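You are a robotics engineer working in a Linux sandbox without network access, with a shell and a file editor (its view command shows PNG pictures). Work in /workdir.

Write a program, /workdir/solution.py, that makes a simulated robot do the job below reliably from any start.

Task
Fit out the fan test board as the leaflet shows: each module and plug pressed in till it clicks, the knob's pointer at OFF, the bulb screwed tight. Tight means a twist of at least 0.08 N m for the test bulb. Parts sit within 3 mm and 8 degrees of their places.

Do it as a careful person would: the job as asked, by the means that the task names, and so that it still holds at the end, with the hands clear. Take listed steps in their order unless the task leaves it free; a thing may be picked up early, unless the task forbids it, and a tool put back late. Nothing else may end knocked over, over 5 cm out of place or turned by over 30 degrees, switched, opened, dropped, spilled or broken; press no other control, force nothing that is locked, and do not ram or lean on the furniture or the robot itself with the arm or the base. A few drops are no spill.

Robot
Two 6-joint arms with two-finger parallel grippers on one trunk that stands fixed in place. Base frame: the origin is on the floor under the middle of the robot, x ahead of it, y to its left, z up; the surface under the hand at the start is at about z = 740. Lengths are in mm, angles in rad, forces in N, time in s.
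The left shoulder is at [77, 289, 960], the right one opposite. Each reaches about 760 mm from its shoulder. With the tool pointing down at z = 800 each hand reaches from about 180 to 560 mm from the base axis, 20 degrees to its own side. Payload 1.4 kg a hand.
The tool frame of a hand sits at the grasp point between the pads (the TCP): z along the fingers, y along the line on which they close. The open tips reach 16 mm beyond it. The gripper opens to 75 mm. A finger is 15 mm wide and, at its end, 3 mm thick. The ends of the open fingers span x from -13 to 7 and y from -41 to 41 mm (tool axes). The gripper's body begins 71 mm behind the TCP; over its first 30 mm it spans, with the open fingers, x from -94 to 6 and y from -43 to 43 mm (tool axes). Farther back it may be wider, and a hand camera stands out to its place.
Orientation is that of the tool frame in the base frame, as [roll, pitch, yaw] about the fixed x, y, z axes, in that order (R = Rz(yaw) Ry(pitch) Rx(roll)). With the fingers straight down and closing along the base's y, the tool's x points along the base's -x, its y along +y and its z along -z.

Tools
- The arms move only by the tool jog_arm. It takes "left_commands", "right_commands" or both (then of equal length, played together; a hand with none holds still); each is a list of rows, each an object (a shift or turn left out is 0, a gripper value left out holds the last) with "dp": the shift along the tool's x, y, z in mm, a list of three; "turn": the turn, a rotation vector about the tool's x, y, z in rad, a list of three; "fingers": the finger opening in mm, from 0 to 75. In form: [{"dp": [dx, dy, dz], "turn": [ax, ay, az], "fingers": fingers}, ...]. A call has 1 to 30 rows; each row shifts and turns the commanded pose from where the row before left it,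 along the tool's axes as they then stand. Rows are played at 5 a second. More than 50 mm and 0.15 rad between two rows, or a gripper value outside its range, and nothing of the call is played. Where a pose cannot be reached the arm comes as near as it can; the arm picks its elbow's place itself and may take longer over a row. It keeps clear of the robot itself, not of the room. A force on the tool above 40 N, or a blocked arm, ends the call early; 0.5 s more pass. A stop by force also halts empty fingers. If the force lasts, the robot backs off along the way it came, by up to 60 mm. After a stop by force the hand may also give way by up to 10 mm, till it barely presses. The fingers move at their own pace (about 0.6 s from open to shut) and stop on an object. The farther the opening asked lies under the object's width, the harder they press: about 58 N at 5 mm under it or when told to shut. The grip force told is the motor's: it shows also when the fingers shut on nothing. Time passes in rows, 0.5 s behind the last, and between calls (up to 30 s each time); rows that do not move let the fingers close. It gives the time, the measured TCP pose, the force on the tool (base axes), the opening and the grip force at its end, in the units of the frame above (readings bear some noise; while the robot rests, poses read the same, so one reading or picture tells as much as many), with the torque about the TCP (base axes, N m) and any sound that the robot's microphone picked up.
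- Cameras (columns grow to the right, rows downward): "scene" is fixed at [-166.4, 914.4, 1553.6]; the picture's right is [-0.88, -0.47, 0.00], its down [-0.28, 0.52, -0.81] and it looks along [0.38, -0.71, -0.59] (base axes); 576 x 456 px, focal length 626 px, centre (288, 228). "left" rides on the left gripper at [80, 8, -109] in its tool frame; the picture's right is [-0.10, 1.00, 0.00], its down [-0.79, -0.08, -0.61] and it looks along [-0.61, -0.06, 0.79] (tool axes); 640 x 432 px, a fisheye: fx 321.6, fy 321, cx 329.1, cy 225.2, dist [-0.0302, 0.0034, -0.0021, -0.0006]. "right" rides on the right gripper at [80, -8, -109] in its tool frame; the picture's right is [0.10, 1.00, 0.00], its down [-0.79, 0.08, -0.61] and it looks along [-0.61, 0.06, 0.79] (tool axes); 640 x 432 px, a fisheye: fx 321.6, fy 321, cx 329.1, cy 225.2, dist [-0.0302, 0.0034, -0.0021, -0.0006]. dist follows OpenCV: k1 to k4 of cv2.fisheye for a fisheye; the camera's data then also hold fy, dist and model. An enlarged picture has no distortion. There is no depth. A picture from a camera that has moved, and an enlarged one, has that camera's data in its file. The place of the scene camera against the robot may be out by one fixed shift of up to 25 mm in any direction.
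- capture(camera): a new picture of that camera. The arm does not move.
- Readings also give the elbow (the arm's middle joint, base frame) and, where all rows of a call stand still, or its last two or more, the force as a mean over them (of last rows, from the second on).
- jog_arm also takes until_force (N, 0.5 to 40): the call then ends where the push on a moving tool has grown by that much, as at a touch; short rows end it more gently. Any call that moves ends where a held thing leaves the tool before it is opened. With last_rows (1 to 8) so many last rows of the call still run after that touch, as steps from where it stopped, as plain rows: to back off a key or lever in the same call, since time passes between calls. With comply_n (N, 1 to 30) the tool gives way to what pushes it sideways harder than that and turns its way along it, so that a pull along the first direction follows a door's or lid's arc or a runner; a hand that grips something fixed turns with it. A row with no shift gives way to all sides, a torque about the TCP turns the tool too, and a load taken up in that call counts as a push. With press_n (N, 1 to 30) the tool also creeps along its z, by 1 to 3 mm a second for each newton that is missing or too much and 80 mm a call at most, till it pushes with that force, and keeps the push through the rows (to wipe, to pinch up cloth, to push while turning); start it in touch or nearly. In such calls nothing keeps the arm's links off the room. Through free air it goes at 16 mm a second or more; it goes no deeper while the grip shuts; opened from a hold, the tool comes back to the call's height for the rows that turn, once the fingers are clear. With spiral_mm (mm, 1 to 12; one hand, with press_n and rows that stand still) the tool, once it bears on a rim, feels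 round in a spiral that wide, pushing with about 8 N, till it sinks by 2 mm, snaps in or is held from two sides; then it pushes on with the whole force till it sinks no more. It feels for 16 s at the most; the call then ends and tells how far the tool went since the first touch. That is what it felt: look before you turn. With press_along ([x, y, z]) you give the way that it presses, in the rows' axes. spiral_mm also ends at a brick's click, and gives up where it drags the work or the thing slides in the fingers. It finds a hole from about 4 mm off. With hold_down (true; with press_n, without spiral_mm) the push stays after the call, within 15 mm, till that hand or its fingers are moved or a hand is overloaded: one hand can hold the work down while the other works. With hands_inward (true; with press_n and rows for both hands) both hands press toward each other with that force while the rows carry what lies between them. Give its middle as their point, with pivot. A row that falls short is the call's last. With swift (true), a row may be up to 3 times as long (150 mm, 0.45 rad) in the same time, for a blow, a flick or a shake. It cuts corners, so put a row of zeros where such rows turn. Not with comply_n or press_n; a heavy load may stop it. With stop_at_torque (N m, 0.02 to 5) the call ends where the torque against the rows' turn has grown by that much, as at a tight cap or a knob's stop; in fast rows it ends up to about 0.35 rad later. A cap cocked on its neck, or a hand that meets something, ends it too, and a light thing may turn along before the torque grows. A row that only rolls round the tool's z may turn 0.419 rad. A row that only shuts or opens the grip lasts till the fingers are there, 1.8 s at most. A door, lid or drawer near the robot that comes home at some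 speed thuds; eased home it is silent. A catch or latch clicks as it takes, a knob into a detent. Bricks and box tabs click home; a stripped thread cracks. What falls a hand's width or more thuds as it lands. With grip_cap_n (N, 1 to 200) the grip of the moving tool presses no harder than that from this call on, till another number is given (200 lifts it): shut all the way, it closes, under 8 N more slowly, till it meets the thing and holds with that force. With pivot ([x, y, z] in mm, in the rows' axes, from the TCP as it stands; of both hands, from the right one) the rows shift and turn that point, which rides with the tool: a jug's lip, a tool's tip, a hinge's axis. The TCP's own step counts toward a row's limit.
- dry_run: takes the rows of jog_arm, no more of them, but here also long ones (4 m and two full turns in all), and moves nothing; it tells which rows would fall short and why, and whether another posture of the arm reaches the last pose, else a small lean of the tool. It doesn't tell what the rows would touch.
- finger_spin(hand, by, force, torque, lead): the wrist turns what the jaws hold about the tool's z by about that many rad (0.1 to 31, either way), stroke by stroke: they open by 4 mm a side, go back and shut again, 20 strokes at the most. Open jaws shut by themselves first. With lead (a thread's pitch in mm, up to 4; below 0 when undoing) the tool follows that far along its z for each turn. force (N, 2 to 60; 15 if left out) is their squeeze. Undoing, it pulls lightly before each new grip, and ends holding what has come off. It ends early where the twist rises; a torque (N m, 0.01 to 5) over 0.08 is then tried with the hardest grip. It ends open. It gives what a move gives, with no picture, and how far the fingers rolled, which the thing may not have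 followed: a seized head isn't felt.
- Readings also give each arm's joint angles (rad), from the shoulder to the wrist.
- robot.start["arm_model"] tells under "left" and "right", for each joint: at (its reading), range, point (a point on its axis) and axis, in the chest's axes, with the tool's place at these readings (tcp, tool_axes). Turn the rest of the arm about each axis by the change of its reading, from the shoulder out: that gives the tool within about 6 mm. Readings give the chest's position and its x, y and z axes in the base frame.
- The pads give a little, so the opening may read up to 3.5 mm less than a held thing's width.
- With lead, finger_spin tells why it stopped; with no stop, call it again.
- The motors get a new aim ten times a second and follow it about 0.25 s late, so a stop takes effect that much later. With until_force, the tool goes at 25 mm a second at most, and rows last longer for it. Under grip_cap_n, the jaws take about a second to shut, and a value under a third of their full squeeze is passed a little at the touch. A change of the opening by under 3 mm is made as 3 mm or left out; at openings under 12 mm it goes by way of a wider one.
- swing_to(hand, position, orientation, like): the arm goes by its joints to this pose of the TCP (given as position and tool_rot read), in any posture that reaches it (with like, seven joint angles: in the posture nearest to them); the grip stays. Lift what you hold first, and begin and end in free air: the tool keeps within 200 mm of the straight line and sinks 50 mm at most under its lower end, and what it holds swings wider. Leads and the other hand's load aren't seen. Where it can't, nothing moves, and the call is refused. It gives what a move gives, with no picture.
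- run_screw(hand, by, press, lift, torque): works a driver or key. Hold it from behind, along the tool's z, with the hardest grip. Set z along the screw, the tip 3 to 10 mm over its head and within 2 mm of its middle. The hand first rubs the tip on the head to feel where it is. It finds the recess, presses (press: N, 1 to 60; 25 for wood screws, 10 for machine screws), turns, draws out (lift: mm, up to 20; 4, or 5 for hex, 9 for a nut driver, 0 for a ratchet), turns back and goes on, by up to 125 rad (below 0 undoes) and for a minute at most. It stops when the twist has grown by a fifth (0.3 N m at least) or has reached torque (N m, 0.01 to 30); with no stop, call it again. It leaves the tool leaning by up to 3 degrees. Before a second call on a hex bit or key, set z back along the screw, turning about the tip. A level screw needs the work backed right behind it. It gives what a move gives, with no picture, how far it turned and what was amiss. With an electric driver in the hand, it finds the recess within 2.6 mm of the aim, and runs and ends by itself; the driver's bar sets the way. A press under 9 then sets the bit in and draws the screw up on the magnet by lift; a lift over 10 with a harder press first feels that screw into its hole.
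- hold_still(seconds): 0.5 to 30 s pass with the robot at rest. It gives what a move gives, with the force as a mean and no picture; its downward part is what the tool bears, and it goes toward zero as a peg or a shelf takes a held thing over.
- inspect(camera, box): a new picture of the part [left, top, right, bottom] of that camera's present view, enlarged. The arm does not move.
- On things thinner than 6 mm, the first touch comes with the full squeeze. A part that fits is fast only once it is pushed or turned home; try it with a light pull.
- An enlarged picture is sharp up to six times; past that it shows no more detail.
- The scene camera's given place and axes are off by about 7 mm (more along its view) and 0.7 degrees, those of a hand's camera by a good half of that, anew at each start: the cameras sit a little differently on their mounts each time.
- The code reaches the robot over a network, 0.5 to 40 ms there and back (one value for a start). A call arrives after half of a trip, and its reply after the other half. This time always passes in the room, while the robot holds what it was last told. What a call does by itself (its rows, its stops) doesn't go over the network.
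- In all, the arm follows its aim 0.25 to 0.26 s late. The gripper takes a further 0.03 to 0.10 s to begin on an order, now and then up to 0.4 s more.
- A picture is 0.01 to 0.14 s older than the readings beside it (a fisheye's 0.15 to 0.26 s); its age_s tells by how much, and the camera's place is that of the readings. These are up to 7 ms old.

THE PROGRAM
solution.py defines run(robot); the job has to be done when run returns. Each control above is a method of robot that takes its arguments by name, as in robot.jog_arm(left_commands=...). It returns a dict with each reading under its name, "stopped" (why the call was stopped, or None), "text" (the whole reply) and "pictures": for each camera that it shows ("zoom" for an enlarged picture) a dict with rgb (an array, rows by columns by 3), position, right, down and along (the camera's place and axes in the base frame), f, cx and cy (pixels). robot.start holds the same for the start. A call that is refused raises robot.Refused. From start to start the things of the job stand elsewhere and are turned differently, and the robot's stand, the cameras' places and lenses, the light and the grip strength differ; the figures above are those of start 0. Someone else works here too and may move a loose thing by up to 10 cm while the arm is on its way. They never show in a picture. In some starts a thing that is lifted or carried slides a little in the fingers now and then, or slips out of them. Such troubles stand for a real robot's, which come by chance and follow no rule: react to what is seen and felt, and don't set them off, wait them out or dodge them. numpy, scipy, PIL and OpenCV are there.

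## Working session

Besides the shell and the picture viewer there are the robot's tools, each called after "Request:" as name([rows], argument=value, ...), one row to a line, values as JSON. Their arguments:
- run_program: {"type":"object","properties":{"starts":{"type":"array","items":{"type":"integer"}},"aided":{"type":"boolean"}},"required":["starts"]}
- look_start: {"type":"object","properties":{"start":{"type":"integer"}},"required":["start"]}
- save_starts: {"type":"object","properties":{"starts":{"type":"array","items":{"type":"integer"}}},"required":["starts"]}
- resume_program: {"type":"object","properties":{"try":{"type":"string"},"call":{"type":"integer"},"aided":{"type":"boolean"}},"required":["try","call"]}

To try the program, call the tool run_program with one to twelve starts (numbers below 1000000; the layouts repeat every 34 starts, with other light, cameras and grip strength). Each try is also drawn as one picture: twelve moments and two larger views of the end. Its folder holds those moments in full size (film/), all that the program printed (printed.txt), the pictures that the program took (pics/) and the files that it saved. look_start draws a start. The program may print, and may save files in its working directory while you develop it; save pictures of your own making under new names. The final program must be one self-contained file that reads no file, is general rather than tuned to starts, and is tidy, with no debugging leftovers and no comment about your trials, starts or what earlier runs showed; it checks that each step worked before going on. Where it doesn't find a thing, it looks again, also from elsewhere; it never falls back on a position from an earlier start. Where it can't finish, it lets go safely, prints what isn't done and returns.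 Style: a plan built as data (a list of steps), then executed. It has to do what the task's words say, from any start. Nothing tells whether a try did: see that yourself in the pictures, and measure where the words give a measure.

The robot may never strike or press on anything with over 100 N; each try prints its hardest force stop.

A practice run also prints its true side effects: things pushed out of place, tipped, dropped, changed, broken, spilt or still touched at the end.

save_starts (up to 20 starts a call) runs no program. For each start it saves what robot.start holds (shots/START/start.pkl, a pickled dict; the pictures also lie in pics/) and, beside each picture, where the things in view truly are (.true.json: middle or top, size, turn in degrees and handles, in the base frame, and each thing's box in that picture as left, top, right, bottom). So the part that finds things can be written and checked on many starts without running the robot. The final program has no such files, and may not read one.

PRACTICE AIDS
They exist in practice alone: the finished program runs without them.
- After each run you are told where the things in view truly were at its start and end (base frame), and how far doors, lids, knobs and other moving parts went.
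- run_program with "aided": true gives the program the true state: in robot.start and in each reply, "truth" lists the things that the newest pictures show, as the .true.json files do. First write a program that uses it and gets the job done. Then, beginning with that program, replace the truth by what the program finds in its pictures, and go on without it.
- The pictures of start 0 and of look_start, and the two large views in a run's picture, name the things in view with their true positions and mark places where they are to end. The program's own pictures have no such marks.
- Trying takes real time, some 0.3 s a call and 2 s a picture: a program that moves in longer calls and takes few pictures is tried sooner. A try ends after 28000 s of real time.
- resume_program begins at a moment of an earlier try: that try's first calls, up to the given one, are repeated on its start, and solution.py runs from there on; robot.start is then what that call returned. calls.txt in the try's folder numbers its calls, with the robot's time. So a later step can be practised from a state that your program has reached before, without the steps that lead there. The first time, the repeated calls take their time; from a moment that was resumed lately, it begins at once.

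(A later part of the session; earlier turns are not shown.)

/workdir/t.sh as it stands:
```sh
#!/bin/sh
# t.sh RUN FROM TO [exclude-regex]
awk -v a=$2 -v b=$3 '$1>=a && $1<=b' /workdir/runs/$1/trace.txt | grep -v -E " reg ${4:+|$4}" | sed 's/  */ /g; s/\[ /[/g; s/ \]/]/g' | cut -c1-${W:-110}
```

```bash
cd /workdir; grep -h "fingers 0\|own\|rms" runs/038_*/trace.txt | cut -c1-110; ./t.sh 038_start48 225 800 "vantage|seen " | cut -c1-170 | head -120
```

```text
  46 fingers 0.72 [ 3.4  0.3 -2.9]
  79 fingers 0.69 [-6.6  3.2 -3.7]
  79 own [[0.03, -0.05, -0.1], [-0.05, 0.08, -0.09]]
  79 20 rms [0.4 0.5 0.3 0.1 0.1 0.1] [582.7  82.8] -89.1
 169 locate 0.82 shown 1.00 [ 0.4 -0.3  0.2  0.   0.1 -0.1]
 176 held 0.78 shown 0.86 [-0.3  0.   0.2 -0.1 -0.1  0. ] 
 181 held 0.69 shown 0.86 [ 0.   0.  -0.1 -0.   0.2  0. ] 
 185 held 0.70 shown 0.86 [ 0.1  0.  -0.  -0.   0.1  0. ] 
 204 locate 0.93 shown 1.00 [ 1.   1.3 -0.3  0.5 -1.1  0. ]
 228 locate 0.94 shown 1.00 [ 3.4 -2.8 -0.2  0.  -0.   1.9]
 243 held 0.88 shown 0.90 [-1.4 -0.1  0.4  0.1  0.1 -0.5] 
 250 held 0.79 shown 0.90 [ 0.1  0.  -0.  -0.   0.2  0. ] 
 258 held 0.82 shown 0.90 [ 0.   0.   0.  -0.   0.1  0. ] 
 282 locate 0.80 shown 1.00 [-0.1  0.9 -0.7 -0.4 -0.1  0.1]
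 289 held 0.77 shown 0.79 [ 0.3  0.3  0.5  0.1  1.5 -0.1] 
 294 held 0.70 shown 0.78 [ 0.   0.  -0.  -0.   0.1  0. ] 
 301 held 0.68 shown 0.78 [-0.2 -0.  -0.   0.  -0.3 -0. ] 
 312 held 0.72 shown 0.78 [ 0.1 -0.   0.1  0.   0.1 -0. ] 
 314 held 0.65 shown 1.00 [ 0.2 -0.  -0.1 -0.   0.2 -0. ] 
 319 held 0.62 shown 1.00 [ 0.1  0.  -0.1 -0.   0.1  0.1] 
 344 locate 0.84 shown 0.51 [ 0.2 -0.4 -0.7  0.6 -0.8  0.3]
 359 held 0.79 shown 0.85 [-0.5  0.1  0.8 -0.4  0.1  0.3] 
 359 carry ['enter inf', 'hand_over inf', 'put_down 5.5']
 367 held 0.83 shown 0.85 [ 0.2  0.  -0.1 -0.   0.   0. ] 
 384 locate 0.76 shown 1.00 [-1.2 -0.5 -1.4  0.  -0.1 -0. ]
 394 held 0.81 shown 0.86 [-0.3  0.1  0.4  0.1 -0.  -0.2] 
 400 held 0.64 shown 0.86 [ 0.2  0.  -0.1  0.   0.4 -0. ] 
 406 held 0.64 shown 0.86 [ 0.   0.  -0.1 -0.  -0.4  0. ] 
 429 locate 0.86 shown 1.00 [ 0.8  0.3 -0.8  0.4  0.2  0. ]
 436 held 0.80 shown 0.87 [-0.1 -0.1 -0.3  0.1  0.2  0.2] 
 440 held 0.73 shown 0.87 [-0.1  0.   0.2 -0.   0.2 -0. ] 
 446 held 0.74 shown 0.87 [ 0.  0. -0. -0.  0.  0.] 
 451 held 0.75 shown 0.87 [-0. -0. -0.  0. -0. -0.] 
 477 locate 0.90 shown 1.00 [-0.   0.1 -0.4 -0.2  0.2 -0.2]
 486 held 0.80 shown 0.85 [ 0.1 -0.2 -1.   0.3  0.3  0. ] 
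 491 held 0.80 shown 0.85 [-0.1  0.   0.   0.  -0.  -0. ] 
 496 held 0.75 shown 0.85 [-0.1 -0.   0.1 -0.  -0.1  0. ] 
 519 locate 0.90 shown 1.00 [ 0.7  0.6  1.7 -0.8  0.9  0.3]
 526 held 0.84 shown 0.88 [ 0.1  0.  -0.1 -0.1  0.1  0.1] 
 532 held 0.80 shown 0.88 [-0.  -0.   0.1 -0.   0.2  0. ] 
 535 held 0.80 shown 0.88 [ 0.1  0.  -0.1 -0.   0.1  0. ] 
 553 locate 0.84 shown 1.00 [ 0.2 -0.4  0.6 -0.4 -1.3 -0. ]
 560 held 0.77 shown 0.80 [ 0.1 -0.  -0.  -0.2  0.2 -0.1] 
 567 held 0.64 shown 0.80 [-0.   0.  -0.1  0.   0.   0. ] 
 570 held 0.69 shown 0.80 [-0.  -0.  -0.2 -0.  -0.2 -0. ] 
 580 held 0.67 shown 0.80 [ 0.1  0.   0.1 -0.   0.2 -0. ] 
 582 held 0.68 shown 0.80 [-0.2 -0.   0.   0.  -0.2 -0. ] 
 588 held 0.70 shown 0.80 [ 0.1  0.   0.  -0.   0.1  0. ] 
 593 held 0.70 shown 0.80 [-0.1 -0.   0.   0.  -0.1 -0. ] 
 610 locate 0.78 shown 1.00 [ 0.5  0.  -0.4 -1.4 -0.3 -0.1]
 618 held 0.81 shown 0.87 [-0.1 -0.1  0.1  0.1  0.1 -0.1] 
 622 held 0.74 shown 0.87 [ 0.   0.  -0.1  0.   0.1  0. ] 
 628 held 0.70 shown 0.61 [-0.1 -0.   0.1 -0.  -0.1  0. ] 
 649 locate 0.80 shown 1.00 [ 0.7  0.8 -0.8 -0.  -1.1 -0.3]
 658 held 0.83 shown 0.86 [-0.6 -0.1  0.2  0.1  0.   0. ] 
 666 held 0.75 shown 0.86 [ 0.   0.  -0.1 -0.   0.2  0. ] 
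 673 held 0.70 shown 0.59 [ 0.1 -0.  -0.1 -0.   0.3  0. ] 
 702 locate 0.81 shown 1.00 [ 0.4  0.9 -0.9  0.2 -0.2 -0.1]
 709 held 0.79 shown 0.88 [ 0.1  0.  -0.3 -0.2  0.1  0. ] 
 716 held 0.66 shown 0.88 [ 0.  -0.  -0.  -0.   0.2 -0. ] 
 724 held 0.74 shown 0.88 [-0.1 -0.   0.1 -0.   0.   0. ] 
 755 locate 0.54 shown 1.00 [ 0.4  0.9  1.8 -0.2  0.9 -3.7]
 767 held 0.64 shown 0.85 [-0.1 -0.4  0.3  0.4 -1.6 -0.5] 
 767 carry ['enter inf', 'hand_over inf', 'put_down 4.5']
 773 held 0.66 shown 0.85 [-0.2 -0.   0.4  0.  -0.3 -0. ] 
 790 locate 0.76 shown 1.00 [-0.1 -0.2 -1.  -0.7 -0.1 -2.3]
 800 held 0.69 shown 0.83 [-0.2 -0.3  0.5  0.3 -0.6 -0.1] 
 807 held 0.74 shown 0.83 [ 0.1  0.1 -0.2  0.   0.2  0. ] 
 815 held 0.74 shown 0.83 [-0.1  0.  -0.  -0.  -0.2  0. ] 
 834 in seat 0.66 shown 0.81 [-0.2 -0.2  6.  -0.9  1.5  0. ]
 859 in seat 0.68 shown 0.79 [-0.2 -0.   5.5 -0.5  1.1  0. ]
 883 in seat 0.69 shown 0.79 [-0.2 -0.1  4.5 -0.8  1.5  0. ]
 906 in seat 0.69 shown 0.78 [-0.3 -0.1  3.5 -0.8  1.6  0. ]
 932 in seat 0.69 shown 0.78 [-0.2 -0.   3.  -0.4  0.9  0. ]
 952 in seat 0.74 shown 0.78 [-0.3 -0.1  2.  -0.8  1.6 -0. ]
 982 in seat 0.76 shown 0.78 [-0.2 -0.1  1.5 -0.5  1.1  0. ]
1008 in seat 0.74 shown 0.78 [-0.2 -0.1  0.6 -0.6  1.4  0. ]
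1039 in seat 0.76 shown 0.77 [-0.3 -0.1 -0.3 -0.7  1.6  0. ]
1066 in seat 0.75 shown 0.78 [-0.2 -0.1 -0.6 -0.4  1.  -0. ]
1081 in seat 0.76 shown 0.78 [-0.2 -0.1 -0.8 -0.6  1.4 -0. ]
1097 in seat 0.77 shown 0.78 [-0.2 -0.1 -0.7 -0.6  1.4  0. ]
1114 locate 0.71 shown 1.00 [ 1.1 -0.1  1.5  0.1 -0.3 -0.1]
1121 held 0.76 shown 0.83 [ 0.2  0.1 -0.3 -0.2  0.2  0. ] 
1125 held 0.73 shown 0.82 [-0.2  0.   0.3  0.   0.1 -0. ] 
1129 offered 0.84 shown 0.54 [-0.4  0.3  0.9  0.5  0.   0.2] 61@88 48@-59
1146 held 0.83 shown 0.65 [-0.7 -0.1 -0.4  0.1  0.3  0. ] 
1149 held 0.78 shown 0.65 [ 0.   0.1  0.  -0.   0.1  0. ] 
1151 held 0.81 shown 0.65 [-0.  0. -0.  0. -0.  0.] 
1179 locate 0.64 shown 1.00 [ 2.4 -1.7  0.3  0.1 -0.3 -1.8]
1188 held 0.87 shown 0.66 [ 0.5  0.2 -0.9  0.1  0.   0.1] 
1188 carry ['enter inf', 'hand_over inf', 'put_down 4.5']
1199 held 0.85 shown 0.66 [-0.   0.  -0.   0.2 -0.2  0.3] 
1213 locate 0.64 shown 1.00 [ 0.9 -0.7 -1.6  0.1  0.2  0.5]
1221 held 0.75 shown 0.66 [ 0.1  0.2 -0.8 -0.1  0.4 -0.2] 
1226 held 0.76 shown 0.66 [-0.2  0.1  0.3 -0.1 -0.2 -0.2] 
1229 held 0.74 shown 0.66 [-0.1 -0.  -0.   0.1 -0.3  0.1] 
1236 held 0.79 shown 0.66 [ 0.1  0.   0.  -0.   0.2 -0. ] 
1238 held 0.71 shown 0.66 [ 0.  -0.  -0.1 -0.  -0.1 -0.1] 
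1255 locate 0.71 shown 1.00 [  1.5  -0.2   0.1 -96.6  -5.6   1.2]
1263 held 0.68 shown 0.87 [-0.5  0.1  0.6  2.9 -0.2  0.3] 
1268 held 0.72 shown 0.87 [ 0.  -0.   0.   0.2  0.2  0. ] 
1273 offered 0.73 shown 0.82 [-1.3  0.4  1.2 -0.4 -0.6  0.2] 46@113h 50@-23
1288 held 0.63 shown 0.71 [-0.4  0.2  1.2 -0.6 -0.3 -0.3] 
1296 held 0.69 shown 0.70 [ 0.  -0.   0.4 -0.4  0.5 -0.6] 
1304 held 0.69 shown 0.71 [-0.1 -0.  -0.1 -0.4 -0.1  0.1] 
1339 locate 0.72 shown 1.00 [  1.6   0.3   1.  -28.6 110.6  98.8]
1348 locate 0.60 shown 0.90 [-0.6  0.   0.4  1.  -1.9 -2.1]
1356 held 0.58 shown 0.75 [ 1.6  0.1 -0.3 -0.5  0.2  0. ] 
1368 held 0.61 shown 0.74 [ -1.3   0.2   1.  -92.3   0.  -37. ] 
1368 carry ['enter inf', 'hand_over inf', 'put_down 8.2']
1382 held 0.60 shown 0.73 [-0.5  0.1  0.5  0.  -0.4  0. ] 
1399 locate 0.66 shown 1.00 [ -6.6  -3.6  -0.3  15.2 -27.2   0.8]
1406 held 0.63 shown 0.86 [ 0.2  0.3  0.5  2.   0.1 -0.5] 
1415 held 0.74 shown 0.86 [ 0.1 -0.  -0.1 -0.1  0.1  0.1] 
1420 offered 0.70 shown 0.76 [-1.1 -0.3  0.8 -0.4 -0.3  0.2] 42@99h 52@-19
1433 held 0.66 shown 0.69 [-0.8 -0.   0.5  1.1 -0.4  1.6] 
1442 held 0.67 shown 0.69 [-0.   0.1  0.5 -0.4  0.7 -0.2] 
1446 held 0.74 shown 0.69 [-0.1 -0.1 -0.1  0.4 -0.3  0.2] 
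1470 locate 0.87 shown 1.00 [-0.4  0.8  2.2 -0.5  0.9  0.3]
1478 held 0.81 shown 0.71 [ 0.4 -0.1 -0.3  0.1 -0.2 -0.1] 
1483 held 0.66 shown 0.71 [-0.   0.   0.1 -0.   0.2  0. ] 
1488 held 0.70 shown 0.71 [-0.1  0.   0.1  0.  -0.   0. ] 
1496 held 0.78 shown 0.67 [ 0.1 -0.  -0.1  0.   0.3 -0. ] 
1497 held 0.74 shown 0.71 [ 0.  0. -0. -0. -0. -0.] 
1504 held 0.72 shown 0.71 [-0.1  0.   0.1  0.  -0.1  0. ] 
1533 locate 0.77 shown 1.00 [ 2.  -1.3  1.2 -0.7 -0.2 -0.2]
1541 held 0.75 shown 0.80 [ 0.1  0.3 -0.2 -0.1 -0.  -0.2] 
1541 carry ['enter inf', 'hand_over inf', 'put_down 5.0']
1550 held 0.69 shown 0.80 [ 0.2 -0.  -0.1 -0.   0.   0. ] 
1563 locate 0.79 shown 1.00 [ 0.7  0.2 -1.   0.  -0.9  0. ]
1572 held 0.75 shown 0.81 [-0.  -0.3  0.2  0.8  0.1 -0.4] 
1577 held 0.62 shown 0.80 [-0.1  0.1  0.1 -0.   0.3  0. ] 
1582 held 0.64 shown 0.80 [-0.2 -0.   0.2 -0.  -0.3  0. ] 
  42 fingers 0.73 [ 2.5 -0.9  4.9]
  88 fingers 0.73 [1.5 0.3 0.7]
  88 own [[0.07, -0.05, 0.1], [0.09, 0.03, -0.04]]
  88 20 rms [0.6 0.4 0.2 0.1 0.1 0.1] [517.9 -25.9] -90.4
 170 locate 0.77 shown 1.00 [-0.7 -0.3  0.8 -0.  -0.1 -0.2]
 178 held 0.76 shown 0.88 [-0.  -0.4 -0.5  0.5  0.1 -0.2] 
 184 held 0.68 shown 0.88 [ 0.1  0.  -0.1 -0.   0.2  0. ] 
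 186 held 0.73 shown 0.88 [-0.1 -0.   0.1  0.   0.1 -0. ] 
 208 locate 0.92 shown 1.00 [-0.5  0.6 -0.1  1.2  0.4  0. ]
 217 held 0.77 shown 0.84 [ 0.7 -0.  -0.2  0.   0.2  0.1] 
 226 held 0.79 shown 0.84 [-0.1 -0.  -0.1  0.  -0.1 -0. ] 
 235 held 0.75 shown 0.62 [ 0.  0.  0.  0. -0.  0.] 
 241 held 0.79 shown 0.64 [-0.1 -0.   0.1 -0.  -0.  -0. ] 
 270 locate 0.08 shown 1.00 [ 4.5  1.4 -0.2  0.2 -0.1 -1.3]
 280 locate 0.87 shown 1.00 [ 4.   0.6 -0.9  0.3 -0.5  0.6]
 298 held 0.86 shown 0.76 [-0.6 -0.1  1.   1.4  0.1  1.6] 
 298 carry ['enter inf', 'hand_over inf', 'put_down 4.8']
 307 held 0.84 shown 0.77 [-0.3 -0.2  0.3  0.9 -0.1  1. ] SLID
 316 locate 0.91 shown 1.00 [-0.3 -0.6 -1.1  0.1  0.1 -0.3]
 325 held 0.87 shown 0.79 [-0.2  0.1 -0.4  0.   0.1  0.1] 
 331 held 0.76 shown 0.79 [-0.   0.  -0.1 -0.   0.1  0. ] 
 339 held 0.83 shown 0.79 [-0. -0.  0. -0.  0. -0.] 
 346 held 0.80 shown 0.79 [ 0.  0.  0.  0. -0.  0.] 
 365 locate 0.88 shown 1.00 [-2.2  0.6 -0.7 -0.9 -0.2  0.3]
 374 held 0.83 shown 0.86 [ 0.3  0.1 -0.3  0.1  0.1  0.2] 
 381 held 0.76 shown 0.86 [-0.1  0.  -0.   0.  -0.1 -0. ] 
 386 held 0.81 shown 0.86 [-0.1 -0.   0.   0.  -0.1 -0. ] 
 405 locate 0.88 shown 1.00 [ 0.5  0.8 -0.7  0.1 -0.6 -0. ]
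 414 held 0.86 shown 0.79 [-0.7  0.3  0.2 -0.3  0.1  0.3] 
 419 held 0.75 shown 0.79 [ 0.1  0.  -0.1 -0.   0.1  0. ] 
 426 held 0.77 shown 0.79 [-0.2  0.   0.1  0.  -0.1  0. ] 
 454 locate 0.84 shown 0.86 [ 0.6 -0.  -0.9 -0.2 -0.4  0.2]
 473 held 0.84 shown 0.94 [-0.7  0.3 -0.5 -0.3 -0.   0.6] 
 481 held 0.79 shown 0.94 [-0.   0.  -0.   0.  -0.1  0. ] 
 484 held 0.66 shown 0.85 [ 0.2 -0.  -0.1  0.   0.3 -0. ] 
 511 locate 0.89 shown 1.00 [-0.7 -0.  -0.4 -0.  -0.   0.2]
 520 held 0.85 shown 0.79 [-1.1  0.4  0.4 -0.6  0.1  0.3] 
 528 held 0.76 shown 0.79 [ 0.   0.   0.  -0.   0.1  0. ] 
 537 held 0.76 shown 0.79 [ 0. -0. -0. -0.  0. -0.] 
 537 carry ['enter 4.7', 'hand_over inf', 'put_down 4.2']
 543 held 0.85 shown 0.79 [-0.1 -0.   0.1 -0.  -0.1  0. ] 
 559 locate 0.85 shown 1.00 [ 0.8  0.3 -1.  -0.1 -0.3  0.1]
 566 held 0.85 shown 0.86 [-0.1 -0.  -0.2 -0.1  0.2  0. ] 
 572 held 0.72 shown 0.86 [ 0.   0.  -0.  -0.   0.3  0. ] 
 580 held 0.75 shown 0.86 [-0.   0.   0.2  0.  -0.2 -0. ] 
 610 locate 0.86 shown 1.00 [-0.   0.4 -0.8 -0.1 -0.1 -0.1]
 617 held 0.81 shown 0.79 [ 0.1  0.4  0.3 -0.5  0.   0.6] 
 624 held 0.74 shown 0.79 [-0.   0.  -0.1  0.   0.1  0. ] 
 631 held 0.79 shown 0.79 [ 0.1 -0.   0.1  0.  -0.   0. ] 
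 641 held 0.74 shown 0.79 [-0.1 -0.   0.  -0.  -0.1 -0. ] 
 643 held 0.81 shown 0.79 [ 0.1  0.  -0.   0.   0.   0. ] 
 663 locate 0.83 shown 1.00 [-1.4  0.5 -0.4  0.2  0.   0.3]
 670 held 0.79 shown 0.86 [-0.3  0.2  0.2 -0.2 -0.  -0. ] 
 676 held 0.72 shown 0.86 [ 0.   0.  -0.3 -0.   0.1  0. ] 
 682 held 0.67 shown 0.86 [-0.  -0.   0.1  0.   0.  -0. ] 
 689 held 0.66 shown 0.86 [-0.1 -0.   0.1  0.  -0.1 -0. ] 
 691 held 0.73 shown 0.86 [ 0.2  0.  -0.1 -0.   0.2  0. ] 
 692 held 0.73 shown 0.86 [-0.1  0.   0.  -0.  -0.   0. ] 
 714 locate 0.85 shown 1.00 [-0.8 -1.   1.2 -1.1  0.9  0.2]
 722 held 0.74 shown 0.86 [ 0.   0.1  0.2 -0.  -0.1  0. ] 
 726 held 0.62 shown 0.86 [-0.  -0.  -0.1  0.   0.1  0. ] 
 730 held 0.68 shown 0.86 [ 0.   0.  -0.1 -0.   0.1  0. ] 
 747 locate 0.86 shown 1.00 [ 0.3 -0.7 -0.3 -0.8 -0.6 -0.3]
 760 held 0.81 shown 0.85 [ 0.1 -0.2  0.2  0.5 -0.  -0.1] 
 768 held 0.74 shown 0.85 [-0.1  0.   0.   0.  -0.1  0. ] 
 773 held 0.74 shown 0.85 [-0.1 -0.   0.1 -0.  -0.   0. ] 
 795 locate 0.75 shown 1.00 [-0.4 -0.6  1.2 -1.2 -0.2 -1.9]
 805 held 0.72 shown 0.84 [ 0.  -0.   0.5  0.1 -0.5  0. ] 
 812 held 0.71 shown 0.84 [ 0.1  0.  -0.1 -0.   0.2  0. ] 
 819 held 0.72 shown 0.84 [-0.4  0.1  0.6 -0.  -0.5  0. ] 
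 823 held 0.71 shown 0.84 [ 0.1 -0.  -0.1  0.   0.  -0. ] 
 850 in seat 0.66 shown 0.81 [-0.3 -0.2  5.5 -0.7  2.3  0.1]
 874 in seat 0.71 shown 0.79 [-0.3  0.   5.7 -0.4  1.7 -0. ]
 902 in seat 0.72 shown 0.79 [-0.3 -0.   5.  -0.3  1.5  0. ]
 924 in seat 0.69 shown 0.79 [-0.4 -0.1  4.1 -0.5  1.7  0. ]
 948 in seat 0.74 shown 0.79 [-0.4 -0.1  3.2 -0.5  1.9  0. ]
 972 in seat 0.75 shown 0.79 [-0.3 -0.1  2.6 -0.4  1.3  0. ]
 997 in seat 0.75 shown 0.79 [-0.2 -0.1  1.8 -0.4  1.1 -0. ]
1019 in seat 0.73 shown 0.79 [-0.4 -0.1  0.8 -0.5  1.9  0. ]
1048 in seat 0.75 shown 0.78 [-0.3 -0.1  0.2 -0.4  1.5  0. ]
1071 in seat 0.74 shown 0.78 [-0.2 -0.1 -0.3 -0.4  1.1  0. ]
1082 in seat 0.75 shown 0.79 [-0.3 -0.1 -0.4 -0.4  1.3  0. ]
1101 in seat 0.72 shown 0.79 [-0.3 -0.  -0.4 -0.5  1.1 -0. ]
1126 locate 0.88 shown 1.00 [ 0.7  0.3  0.6 -0.4 -0.2  0.1]
1142 held 0.74 shown 0.77 [-0.6  0.  -0.6 -0.1  2.1 -0. ] 
1153 held 0.81 shown 0.77 [ 0.6  0.   0.7 -0.  -1.8 -0. ] 
1165 offered 0.97 shown 0.52 [ 0.4  1.4 -0.6 -0.  -0.  -0. ] 46@111 74@-92
1182 held 0.92 shown 0.65 [-0.  -0.3  0.3  0.6  0.1 -0. ] 
1191 held 0.78 shown 0.65 [ 0.1  0.1  0.1 -0.   0.2  0. ] 
1193 held 0.77 shown 0.65 [-0.2 -0.  -0.1  0.  -0.3 -0. ] 
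1218 locate 0.60 shown 1.00 [ 0.1 -0.1  0.5 -0.7 -0.2  0.9]
1225 held 0.61 shown 0.57 [-0.4  0.1  1.6 -0.1  1.6  1.6] 
1234 held 0.71 shown 0.57 [-0.1  0.  -0.   0.  -0.2 -0. ] 
1240 held 0.71 shown 0.58 [0.  0.  0.  0.  0.1 0.1] 
1262 locate 0.70 shown 1.00 [  0.9   0.4   0.1 -77.9 143.3   1.7]
1270 held 0.68 shown 0.86 [-0.3  0.2  0.2  1.1 -0.  -0.1] 
1273 held 0.70 shown 0.86 [ 0.  -0.  -0.1  0.  -0.   0. ] 
1282 offered 0.70 shown 0.81 [-1.2  1.1  1.  -0.5 -0.6 -0.4] 50@132h 44@-66h
1297 held 0.72 shown 0.69 [ 0.8 -0.1  0.6  0.4 -0.4  0.4] 
1311 held 0.65 shown 0.70 [ 0.1 -0.2  0.1  1.6  0.3  1.7] 
1318 held 0.72 shown 0.70 [-0.2  0.3  0.1 -1.9  0.  -1.9] 
1358 locate 0.72 shown 1.00 [   0.    -0.2   -1.3 -133.    74.3   -0.6]
1368 locate 0.73 shown 1.00 [ 0.1  0.   1.2 -2.7  1.4  0.2]
1378 held 0.71 shown 0.86 [ 0.2 -0.2  0.4 -1.1 -0.1  1.3] 
1382 held 0.75 shown 0.86 [ 0.  -0.   0.1  0.1  0.1 -0. ] 
1387 offered 0.69 shown 0.80 [-0.6  0.   0.7  0.  -0.8  0.4] 45@112h 49@-3
1400 held 0.61 shown 0.70 [ 0.5 -0.  -0.  -1.   0.  -1. ] 
1410 held 0.66 shown 0.71 [ 0.1  0.  -0.   0.1  0.4  0.2] 
1414 held 0.72 shown 0.70 [-0.2 -0.  -0.1 -0.5 -0.6 -0.7] 
1450 locate 0.88 shown 1.00 [ 0.7  0.7  1.6  0.6  0.2 -0.1]
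1462 held 0.91 shown 0.72 [-0.5  0.2 -0.2 -0.1  0.1  0.1] 
1467 held 0.82 shown 0.72 [-0.1  0.  -0.  -0.   0.1  0. ] 
1474 held 0.82 shown 0.72 [ 0.  -0.   0.  -0.  -0.1 -0. ] 
1492 locate 0.88 shown 1.00 [ 0.7  1.   0.5 -0.1  0.5  0. ]
1502 held 0.90 shown 0.85 [-0.1 -0.2  0.1  0.4 -0.7  0.1] 
1502 carry ['enter inf', 'hand_over inf', 'put_down 3.6']
1508 held 0.89 shown 0.85 [ 0.3  0.  -0.2 -0.   0.2 -0.1] 
1517 locate 0.88 shown 1.00 [ 0.1  0.  -0.5 -0.1 -0.4  0.3]
1528 held 0.82 shown 0.80 [ 0.2  0.3  0.2 -0.3 -0.2 -0. ] 
1535 held 0.77 shown 0.80 [-0.1  0.   0.  -0.  -0.1  0. ] 
< truncated lines 255-1098 >
...ter inf', 'hand_over inf', 'put_down 11.6']
 729 held 0.89 shown 0.38 [ 0. -0.  0. -0.  0.  0.] 
 752 locate 0.74 shown 1.00 [ 0.3 -0.9 -0.8 -1.1 -0.  -0. ]
 764 held 0.38 shown 0.90 [ -2.5  -1.6 -12.5   0.4  34.5  -3. ] 
 764 carry ['enter inf', 'hand_over inf', 'put_down 11.2']
 766 held 0.40 shown 0.90 [ -2.   -1.5 -13.    0.3  34.3  -3. ] 
 766 carry ['enter inf', 'hand_over inf', 'put_down 11.2']
 769 held 0.39 shown 0.91 [ -2.1  -1.4 -13.1   0.4  34.4  -3. ] 
 769 carry ['enter inf', 'hand_over inf', 'put_down 11.2']
 772 held 0.39 shown 0.91 [ -2.1  -1.3 -13.9   0.2  35.4  -2.8] 
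 772 carry ['enter inf', 'hand_over inf', 'put_down 11.2']
 774 held 0.40 shown 0.91 [ -2.   -1.5 -13.    0.3  34.3  -3. ] 
 774 carry ['enter inf', 'hand_over inf', 'put_down 11.2']
 776 held 0.39 shown 0.91 [ -2.1  -1.5 -12.9   0.3  34.4  -3. ] 
 776 carry ['enter inf', 'hand_over inf', 'put_down 11.2']
 778 held 0.39 shown 0.91 [ -2.1  -1.5 -13.    0.4  34.4  -3. ] 
 778 carry ['enter inf', 'hand_over inf', 'put_down 11.2']
 781 held 0.39 shown 0.91 [ -2.1  -1.6 -12.5   0.5  33.7  -3.1] 
 781 carry ['enter inf', 'hand_over inf', 'put_down 11.2']
 783 held 0.39 shown 0.91 [ -2.2  -1.6 -12.5   0.4  34.1  -3.1] 
 783 carry ['enter inf', 'hand_over inf', 'put_down 11.2']
 785 held 0.39 shown 0.91 [ -2.1  -1.6 -12.5   0.4  33.8  -3.1] 
 788 held 0.40 shown 0.91 [ -1.9  -1.5 -12.8   0.4  33.7  -3.1] 
 790 held 0.39 shown 0.91 [ -2.1  -1.6 -12.7   0.5  34.1  -3.1] 
  45 fingers 0.73 [ 1.  -0.1 -2.8]
  88 fingers 0.75 [-2.7 -0.1  4.4]
  88 own [[0.1, -0.06, -0.08], [0.02, -0.0, 0.08]]
  88 19 rms [0.8 0.5 0.3 0.1 0.1 0.1] [436.7 -49.8] -87.2
 187 locate 0.81 shown 1.00 [-0.1 -0.5  0.9 -0.3 -0.1 -0.1]
 194 held 0.77 shown 0.76 [-0.  -0.1  0.2 -0.1 -0.   0.3] 
 199 held 0.72 shown 0.77 [ 0.5 -0.   0.8  0.  -0.  -0. ] 
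 204 held 0.72 shown 0.77 [ 0.   0.  -0.1 -0.   0.   0. ] 
 222 locate 0.95 shown 1.00 [-0.8  0.5 -0.   0.3 -0.1  0.1]
 230 held 0.92 shown 0.84 [ 0.1 -0.1  0.3 -0.2  0.1  0.1] 
 237 held 0.81 shown 0.84 [-0.1  0.   0.   0.  -0.1 -0. ] 
 240 held 0.88 shown 0.84 [ 0.1  0.   0.  -0.   0.1  0. ] 
 269 locate 0.89 shown 1.00 [ 3.  -0.2  0.6  0.6 -0.3  0.5]
 279 held 0.83 shown 0.80 [ 0.3  0.1  0.7 -0.2  0.1  0.3] 
 284 held 0.77 shown 0.80 [-0.2  0.  -0.1 -0.  -0.3  0. ] 
 290 held 0.75 shown 0.80 [-0.  -0.  -0.   0.  -0.1 -0. ] 
 313 locate 0.86 shown 1.00 [ 0.5 -0.7 -0.4  0.8 -0.6 -0.4]
 322 held 0.81 shown 0.84 [-0.5 -0.2  0.1 -0.1 -0.  -0.2] 
 322 carry ['enter inf', 'hand_over inf', 'put_down 3.8']
 332 held 0.83 shown 0.84 [ 0.1 -0.  -0.2 -0.   0.   0. ] 
 348 locate 0.88 shown 1.00 [ 2.1  0.6 -0.7  0.1 -0.3 -0.2]
 357 held 0.73 shown 0.83 [ 0.5 -0.6  0.3  1.4  0.2 -0.6] 
 365 held 0.79 shown 0.83 [ 0.   0.  -0.1 -0.  -0.   0. ] 
 372 held 0.83 shown 0.83 [-0.   0.  -0.   0.   0.1  0. ] 
 391 locate 0.84 shown 1.00 [ 1.2 -0.2 -0.9 -0.5  0.3  0. ]
 403 held 0.79 shown 0.87 [-0.5  0.1  0.7 -0.1  0.1  0.1] 
 408 held 0.78 shown 0.87 [-0.   0.  -0.2 -0.   0.   0. ] 
 412 held 0.80 shown 0.87 [-0.  0.  0. -0. -0.  0.] 
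 420 held 0.81 shown 0.87 [-0.  -0.1 -0.   0.   0.  -0. ] 
 422 held 0.82 shown 0.87 [-0.  0.  0. -0. -0.  0.] 
 426 held 0.82 shown 0.87 [-0. -0. -0. -0.  0.  0.] 
 432 held 0.81 shown 0.87 [ 0.  0.  0. -0. -0.  0.] 
 454 locate 0.83 shown 1.00 [ 2.7 -1.6 -0.7 -0.4 -0.2 -0.4]
 463 held 0.79 shown 0.85 [-0.2 -0.   1.1 -0.1  0.1  0.1] 
 471 held 0.83 shown 0.85 [-0.1  0.   0.  -0.  -0.  -0. ] 
 475 held 0.77 shown 0.85 [-0.  0. -0. -0.  0.  0.] 
 494 locate 0.87 shown 1.00 [ 2.4  0.3  0.4 -1.  -0.6 -0.3]
 502 held 0.84 shown 0.85 [-0.2 -0.   0.5  0.  -0.  -0. ] 
 506 held 0.78 shown 0.85 [-0.  -0.   0.1 -0.   0.  -0. ] 
 510 held 0.80 shown 0.85 [ 0.   0.   0.  -0.   0.1  0. ] 
 528 locate 0.85 shown 1.00 [ 0.4 -2.3 -1.2  0.4 -1.   0.1]
 536 held 0.71 shown 0.87 [-0.5 -0.   0.5 -0.   0.1 -0.1] 
 541 held 0.67 shown 0.87 [ 0.   0.  -0.  -0.   0.1 -0. ] 
 544 held 0.69 shown 0.87 [-0.1 -0.   0.   0.  -0.1  0. ] 
 564 locate 0.83 shown 1.00 [ 2.2  0.5 -0.7 -0.1  0.7  0.1]
 574 held 0.71 shown 0.87 [-0.  -0.2  0.8  0.4 -0.   0. ] 
 581 held 0.68 shown 0.87 [ 0.   0.  -0.1 -0.   0.2  0. ] 
 584 held 0.66 shown 0.87 [ 0.1 -0.  -0.   0.   0.2 -0. ] 
 589 held 0.67 shown 0.87 [-0.1  0.   0.1 -0.  -0.1  0. ] 
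 607 locate 0.80 shown 1.00 [-1.  -2.6 -2.4  0.1  0.3  0.1]
 616 held 0.83 shown 0.79 [ 0.1 -0.   1.3  0.   0.  -0. ] 
 620 held 0.75 shown 0.79 [ 0.  -0.   0.1 -0.   0.2  0. ] 
 623 held 0.77 shown 0.79 [ 0.  0. -0.  0.  0.  0.] 
 645 locate 0.85 shown 1.00 [-0.   1.3 -0.7  0.3 -0.1 -0.1]
 656 held 0.79 shown 0.87 [-0.1 -0.1  0.7  0.3  0.  -0. ] 
 663 held 0.73 shown 0.87 [ 0.1  0.  -0.   0.   0.1  0. ] 
 669 held 0.77 shown 0.87 [-0.  -0.  -0.   0.  -0.1 -0. ] 
 690 locate 0.84 shown 1.00 [ 2.5  0.2  2.1 -0.2  0.2  4. ]
 700 held 0.69 shown 0.84 [ 0.7  0.2  0.3 -0.2 -0.2  0. ] 
 707 held 0.64 shown 0.84 [-0.1  0.1 -0.  -0.  -0.1  0. ] 
 712 held 0.66 shown 0.84 [ 0.1 -0.1 -0.1  0.   0.2 -0. ] 
 740 in seat 0.71 shown 0.83 [ 0.   0.   7.7  0.  -0.4 -0. ]
 761 in seat 0.78 shown 0.82 [-0.   0.   6.4  0.2 -0.   0. ]
 781 in seat 0.77 shown 0.82 [-0.1  0.1  5.6  0.2  0.2  0. ]
 793 in seat 0.68 shown 0.83 [ 0.1  0.   6.3 -0.  -0.8 -0.1]
 813 in seat 0.79 shown 0.82 [-0.   0.1  4.8  0.2  0.1  0. ]
 832 in seat 0.78 shown 0.82 [-0.   0.1  3.9  0.2  0.1  0. ]
 852 in seat 0.77 shown 0.82 [-0.   0.1  3.3  0.2 -0.1  0. ]
 874 in seat 0.79 shown 0.82 [-0.1  0.1  2.3  0.2  0.3  0. ]
 898 in seat 0.76 shown 0.82 [ 0.   0.   1.7  0.2 -0.2 -0. ]
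 921 in seat 0.80 shown 0.82 [-0.1  0.   0.8  0.2  0.2 -0.1]
 943 in seat 0.78 shown 0.82 [-0.   0.   0.2  0.2 -0.1  0. ]
 954 in seat 0.79 shown 0.82 [-0.   0.1  0.1  0.2  0.1  0. ]
 965 in seat 0.79 shown 0.82 [-0.   0.1  0.1  0.2  0.   0. ]
 989 locate 0.68 shown 0.73 [4.4 1.3 1.6 0.1 0.1 0.3]
1006 held 0.87 shown 0.68 [ 0.7  0.1  0.9 -0.4  0.3  0.9] 
1006 carry ['enter inf', 'hand_over inf', 'put_down 6.2']
1014 held 0.92 shown 0.68 [-0.1 -0.  -0.1  0.  -0.3 -0. ] 
1032 locate 0.83 shown 1.00 [-0.2 -0.8  0.1  0.1  0.1 -0.5]
1040 held 0.82 shown 0.84 [ 0.4 -0.5  0.2  0.4  0.1 -0.4] 
1049 held 0.82 shown 0.84 [-0.2  0.   0.1 -0.  -0.1 -0. ] 
1055 held 0.83 shown 0.84 [ 0.1  0.  -0.1 -0.   0.2  0. ] 
1081 locate 0.54 shown 1.00 [ 1.7 -1.   0.5 -0.  -0.3 -2.1]
1089 held 0.61 shown 0.68 [ 0.4 -0.1 -1.4  0.3 -0.9 -0.7] 
1096 held 0.66 shown 0.67 [-0.1  0.   0.1  0.1  0.4 -0.3] 
1104 held 0.63 shown 0.66 [ 0.   0.  -0.  -0.  -0.1  0.1] 
1124 locate 0.70 shown 1.00 [ -0.7  -2.6  -1.5 152.3 -45.    2.7]
1136 held 0.70 shown 0.80 [-0.  -0.1  2.7 -3.3 -0.9 -0.2] 
1136 carry ['enter inf', 'hand_over inf', 'put_down 6.1']
1146 held 0.71 shown 0.80 [ 0.1  0.  -0.1 -0.1  0.1  0. ] 
1163 locate 0.74 shown 1.00 [ -2.8  -1.8   1.5 -18.4  32.8   0. ]
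1171 held 0.73 shown 0.73 [ -1.7  -0.9   1.7 -14.   -1.9  -9. ] 
1171 carry ['enter inf', 'hand_over inf', 'put_down 7.0']
1184 held 0.72 shown 0.75 [ 0.1  0.1  0.  -0.5  0.1 -0.2] 
1194 locate 0.73 shown 1.00 [   1.4   -1.3   -1.4   -0.2 -118.2    0.9]
1201 held 0.73 shown 0.68 [-19.    0.7  23.2  -3.1 -25.8  -1.9] 
1218 held 0.70 shown 0.70 [-0.  -0.1  0.5 -0.1  0.6 -0.8] 
1221 held 0.70 shown 0.70 [-0.1  0.   0.1  0.1 -0.   0.3] 
1249 locate 0.79 shown 1.00 [ 2.9  0.6  1.3 -2.9 -3.8 -0.7]
1251 locate 0.79 shown 1.00 [-1.7 -0.8 -0.7  0.3 -0.1  0. ]
1262 held 0.82 shown 0.68 [-0.1  0.1  0.9 -0.2 -0.1  0.4] 
1267 held 0.81 shown 0.68 [-0.   0.  -0.  -0.1 -0.   0. ] 
1271 offered 0.68 shown 0.74 [-1.1  0.6  2.4  0.1 -0.1  0.1] 57@63 55@-82
1283 held 0.75 shown 0.72 [-0.3 -0.2  0.3 -0.5 -0.6 -0.6] 
1300 held 0.71 shown 0.60 [-0.3  0.   0.7  1.4  0.6  2. ] 
1306 held 0.70 shown 0.58 [-0.1  0.   0.1 -0.3  0.  -0.6] 
1339 locate 0.12 shown 1.00 [-1.6 -1.7  1.4  0.7  0.6 -1.9]
1381 locate 0.88 shown 1.00 [-1.1 -0.8  2.1  0.4  0.7 -1.4]
1393 held 0.66 shown 0.48 [ 1.2 -0.1  0.7 -1.3 -1.3  2.7] 
1393 carry ['enter inf', 'hand_over inf', 'put_down 11.4']
1402 held 0.71 shown 0.47 [ 1.3 -0.5 -1.8  0.9  0.5  1.3] SLID
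1419 locate 0.87 shown 1.00 [-1.  -2.2 -0.5 -0.5 -2.8 -3.8]
1426 held 0.84 shown 0.67 [-1.6 -0.1 -0.1 -0.1 -0.8 -0.4] 
1430 held 0.86 shown 0.67 [ 0.1  0.  -0.1  0.   0.1 -0. ] 
1434 offered 0.93 shown 0.48 [ 0.1 -1.  -0.4 -0.5  0.1 -0.1] 53@-105h 46@30
1448 held 0.86 shown 0.72 [ 0.6 -0.4  0.5  0.7  0.3 -0.4] 
1453 held 0.79 shown 0.74 [ 2.1  0.3  4.2 -0.3 -0.5  0.3] SLID
1456 held 0.78 shown 0.74 [-0.1 -0.   0.2 -0.  -0.   0. ] 
1471 locate 0.87 shown 1.00 [ 2.7 -3.2 -0.5 -0.3 -0.5 -0.1]
1483 held 0.82 shown 0.75 [ 0.1 -0.   0.6  0.1  0.1 -0.1] 
1491 held 0.73 shown 0.74 [-0.2 -0.  -0.1  0.  -0.2  0. ] 
1493 held 0.73 shown 0.74 [-0.  -0.   0.  -0.  -0.1 -0. ] 
 226 leaned [0.1 0.5 -5.4 -0.1 0.4 0.1]
 229 F 13 [0.6 0.7 0.9 -0. -0. 0.1] -1 
 231 F 20 [0. 0.5 -0.1 -0.2 0.1 0.1] 0 
 235 ===== capacitor socket
 235 capacitor socket left cost 2.1 28@-76 w74 
 242 locate 0.90 shown 1.00 [-1.7 -1.4 1. -1.4 -0.4 -0.]
 251 rolled [0.3 0.1 0.5 0.4 -0.2 0.1]
 253 shoved [1.6 0.1 1.1 0.2 -0.5 0.1]
 260 at grip [-1.1 -0.4 -0.7 -1.4 0.3 0.4] 74.8 74.0
 263 held 0.85 shown 0.90 [-0.7 0.2 0.2 -0.5 0.2 0.3] 
 263 carry ['enter 0.5']
 268 !!! capacitor socket: the left arm was stopped: stopped in row 11 (left hand): the held thing left the to
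 273 found 0 [] missing ['capacitor socket']
 273 found 1 [('capacitor socket', [426.0, 200.0, 774.0])] missing []
 273 capacitor socket right cost 7.5 43@88 w47 FETCH
 293 locate 0.86 shown 1.00 [-0.5 0.4 -2.9 -0.3 0. 0.2]
 305 at grip [0.3 -0.9 0.3 -0.3 -0.1 -0.4] 63.0 47.354767
 308 held 0.89 shown 0.90 [-0.7 0.2 -0.5 -0. -0.7 -0.1] 
 308 carry ['enter inf', 'hand_over inf', 'put_down 11.7']
 314 held 0.90 shown 0.90 [0. -0. 0.1 0. 0.1 -0.] 
 318 put [0.4 2.3 -2.2 0.7 -0.4 0.1]
 322 capacitor socket left cost 7.5 44@-97 w47 FETCH
 341 again 0.39: 0.23 0.24
 341 again 0.39: 0.42 0.45
 341 locate 0.39 shown 1.00 [-10.6 -26.8 -18.2 26.8 -16.5 -2.8]
 341 !!! capacitor socket: the capacitor socket isn't where it was
 353 found 0 [] missing ['capacitor socket']
 353 found 1 [('capacitor socket', [356.0, -116.0, 753.0])] missing []
 353 capacitor socket left cost 2.6 29@-6 w74 
 369 again 0.56: 0.40 0.53
 369 again 0.56: 0.61 0.77
 369 locate 0.77 shown 1.00 [1.7 2.9 25.8 19.9 178.9 0.4]
 369 capacitor socket right cost 7.5 24@-98h w41 FETCH
 386 locate 0.75 shown 1.00 [0.7 -0.2 0.1 -0.4 -0.1 -0.2]
 390 at grip [-0.6 -0.3 0.1 -0.1 0.3 -0.] 57.0 41.01597
 394 held 0.78 shown 0.36 [2.5 0.2 -1.5 -0.1 -5.5 0.7] 
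 394 carry ['enter inf', 'hand_over inf', 'put_down 11.3']
 402 held 0.75 shown 0.36 [0. -0. 0. 0. 0.1 -0.] 
 405 put [-1.1 0.9 -1.5 0.2 0.2 0.3]
 408 capacitor socket right cost 7.5 0@-68 w44 FETCH
 419 locate 0.67 shown 1.00 [1. -1.7 -4.3 4.3 1. 0.1]
 429 at grip [0.5 -0.6 -0.4 -0. -0.1 -0.] 58.2 40.262604
 432 held 0.74 shown 0.95 [0.3 -0. 0.3 0.3 0.4 -0.1] 
 432 carry ['enter inf', 'hand_over inf', 'put_down 11.1']
 434 held 0.74 shown 0.94 [-0. 0. -0. 0. 0. 0.] 
 438 put [0.9 1. -1.8 0.1 -0.1 0.1]
 441 capacitor socket right cost 7.5 30@116 w41 FETCH
 455 locate 0.68 shown 1.00 [-2.1 -0.7 -1.3 -0.4 0.4 0.1]
 464 at grip [-0.4 0.4 -0.1 -0.1 0. 0.] 57.2 40.709816
 468 held 0.77 shown 0.70 [-1. 0.2 0.6 -0.4 -0.2 0.2] 
 468 carry ['enter inf', 'hand_over inf', 'put_down 11.4']
 471 held 0.79 shown 0.70 [0. -0. -0. 0. -0.1 0.] 
 474 put [0.6 -0.4 -1.6 -0. -0.1 -0.2]
 477 capacitor socket right cost 7.5 54@77 w41 FETCH
 487 locate 0.75 shown 1.00 [-0.7 0.2 -2.1 -0. -0.4 -0.]
 498 at grip [0.4 0.4 0.1 -0.1 -0.2 0.2] 57.2 41.072414
 501 held 0.80 shown 0.96 [1.1 -0.1 0.9 -0.2 0.6 0.] 
 501 carry ['enter inf', 'hand_over inf', 'put_down 12.0']
 509 held 0.73 shown 0.96 [0.1 0. 0.1 0. -0. 0.] 
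 513 put [2.8 2.9 -2.5 0.3 -0.7 0.2]
 516 capacitor socket right cost 7.5 68@-40 w41 FETCH
 525 locate 0.86 shown 1.00 [-1.6 0.6 -3.2 -0.5 -0.6 -0.1]
 534 at grip [0.3 0.9 -0.5 0.1 -0.1 0.2] 56.2 40.606224
 537 held 0.82 shown 0.94 [-1. -0.2 0.9 0.8 0.2 0.1] 
 537 carry ['enter inf', 'hand_over inf', 'put_down 12.8']
 539 held 0.84 shown 0.94 [-0. -0. 0. 0. 0. 0.] 
 543 put [0.6 -0.2 -2.9 0.1 -0.1 -0.]
 546 capacitor socket left cost 7.5 32@-53 w42 FETCH
 562 locate 0.69 shown 1.00 [-2.5 -0.8 -1.7 -0.1 -0. -0.1]
 574 at grip [1.1 1.2 -0.1 -0.3 0.1 0.] 54.0 41.636543
 577 held 0.78 shown 0.92 [-0.5 -0.3 0.1 -0.8 0. 0.1] 
 577 carry ['enter inf', 'hand_over inf', 'put_down 11.5']
 584 held 0.82 shown 0.92 [0.1 0. -0. 0.1 -0.1 -0.] 
 588 put [1.2 0.3 -0.2 -0.1 -0.4 -0.1]
 591 capacitor socket left cost 7.5 2@5 w42 FETCH
 601 locate 0.63 shown 1.00 [-0. 0.2 -0.1 0.1 -0.4 0.]
 614 at grip [1.1 -0. -0.5 -0.1 -0.2 0.1] 58.5 42.07478
 618 held 0.71 shown 0.96 [-0.7 0. 0.3 -0.3 -0.1 0.4] 
 618 carry ['enter inf', 'hand_over inf', 'put_down 11.1']
 623 held 0.73 shown 0.95 [0. -0. -0. -0. -0. -0.] 
 626 put [-0.7 0.8 -1.2 -0. 0.4 0.3]
 630 capacitor socket left cost 7.5 29@35 w43 FETCH
 638 locate 0.80 shown 1.00 [-0.6 -0.6 -1.2 -0.6 -0.2 0.1]
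 648 at grip [0.3 0.1 -0.7 -0.1 0.1 0.2] 59.0 42.795143
 651 held 0.78 shown 0.61 [-0.4 -0.1 0.4 -0.2 -0. -0.4] 
 651 carry ['enter inf', 'hand_over inf', 'put_down 11.4']
 657 held 0.80 shown 0.61 [0. 0. -0. -0. -0.1 -0.] 
 661 put [0.1 0.3 0.1 0.1 -0. 0.1]
 664 capacitor socket left cost 7.5 12@135h w41 FETCH
 673 locate 0.78 shown 1.00 [-0.4 -0.3 -0.2 0.3 -0. 0.4]
 683 at grip [0.1 0.9 0.7 -1.4 -0.2 1.] 57.2 41.00659
 686 held 0.85 shown 0.32 [-0.5 -0.4 0.5 -0.5 0.3 0.7] 
 686 carry ['enter inf', 'hand_over inf', 'put_down 11.2']
 692 held 0.76 shown 0.32 [0. 0. 0. -0. -0. 0.] 
 696 put [1. 0.1 -1.8 0. -0. 0.1]
 699 capacitor socket left cost 7.5 34@52h w42 FETCH
 714 locate 0.78 shown 0.95 [-0.8 0.1 -2.1 0.3 -0.1 0.3]
 724 at grip [-0.9 -0.8 0.2 -0.1 0.3 -0.2] 58.0 42.02509
 727 held 0.87 shown 0.38 [-0. -0.2 0.9 -1.2 1.2 1.8] 
 727 carry ['enter inf', 'hand_over inf', 'put_down 11.6']
 729 held 0.89 shown 0.38 [0. -0. 0. -0. 0. 0.] 
 733 put [3. -1.1 -3.2 -0.5 -0.8 0.2]
 736 capacitor socket left cost 7.5 17@-114h w44 FETCH
 752 locate 0.74 shown 1.00 [0.3 -0.9 -0.8 -1.1 -0. -0.]
 761 at grip [-0.8 0.3 0.4 0.2 -0. 0.] 59.2 43.427868
 764 held 0.38 shown 0.90 [-2.5 -1.6 -12.5 0.4 34.5 -3.] 
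 764 carry ['enter inf', 'hand_over inf', 'put_down 11.2']
 766 held 0.40 shown 0.90 [-2. -1.5 -13. 0.3 34.3 -3.] 
 766 carry ['enter inf', 'hand_over inf', 'put_down 11.2']
 769 held 0.39 shown 0.91 [-2.1 -1.4 -13.1 0.4 34.4 -3.] 
 769 carry ['enter inf', 'hand_over inf', 'put_down 11.2']
 772 held 0.39 shown 0.91 [-2.1 -1.3 -13.9 0.2 35.4 -2.8] 
 772 carry ['enter inf', 'hand_over inf', 'put_down 11.2']
 774 held 0.40 shown 0.91 [-2. -1.5 -13. 0.3 34.3 -3.] 
 774 carry ['enter inf', 'hand_over inf', 'put_down 11.2']
 776 held 0.39 shown 0.91 [-2.1 -1.5 -12.9 0.3 34.4 -3.] 
 776 carry ['enter inf', 'hand_over inf', 'put_down 11.2']
 778 held 0.39 shown 0.91 [-2.1 -1.5 -13. 0.4 34.4 -3.] 
 778 carry ['enter inf', 'hand_over inf', 'put_down 11.2']
 781 held 0.39 shown 0.91 [-2.1 -1.6 -12.5 0.5 33.7 -3.1] 
```

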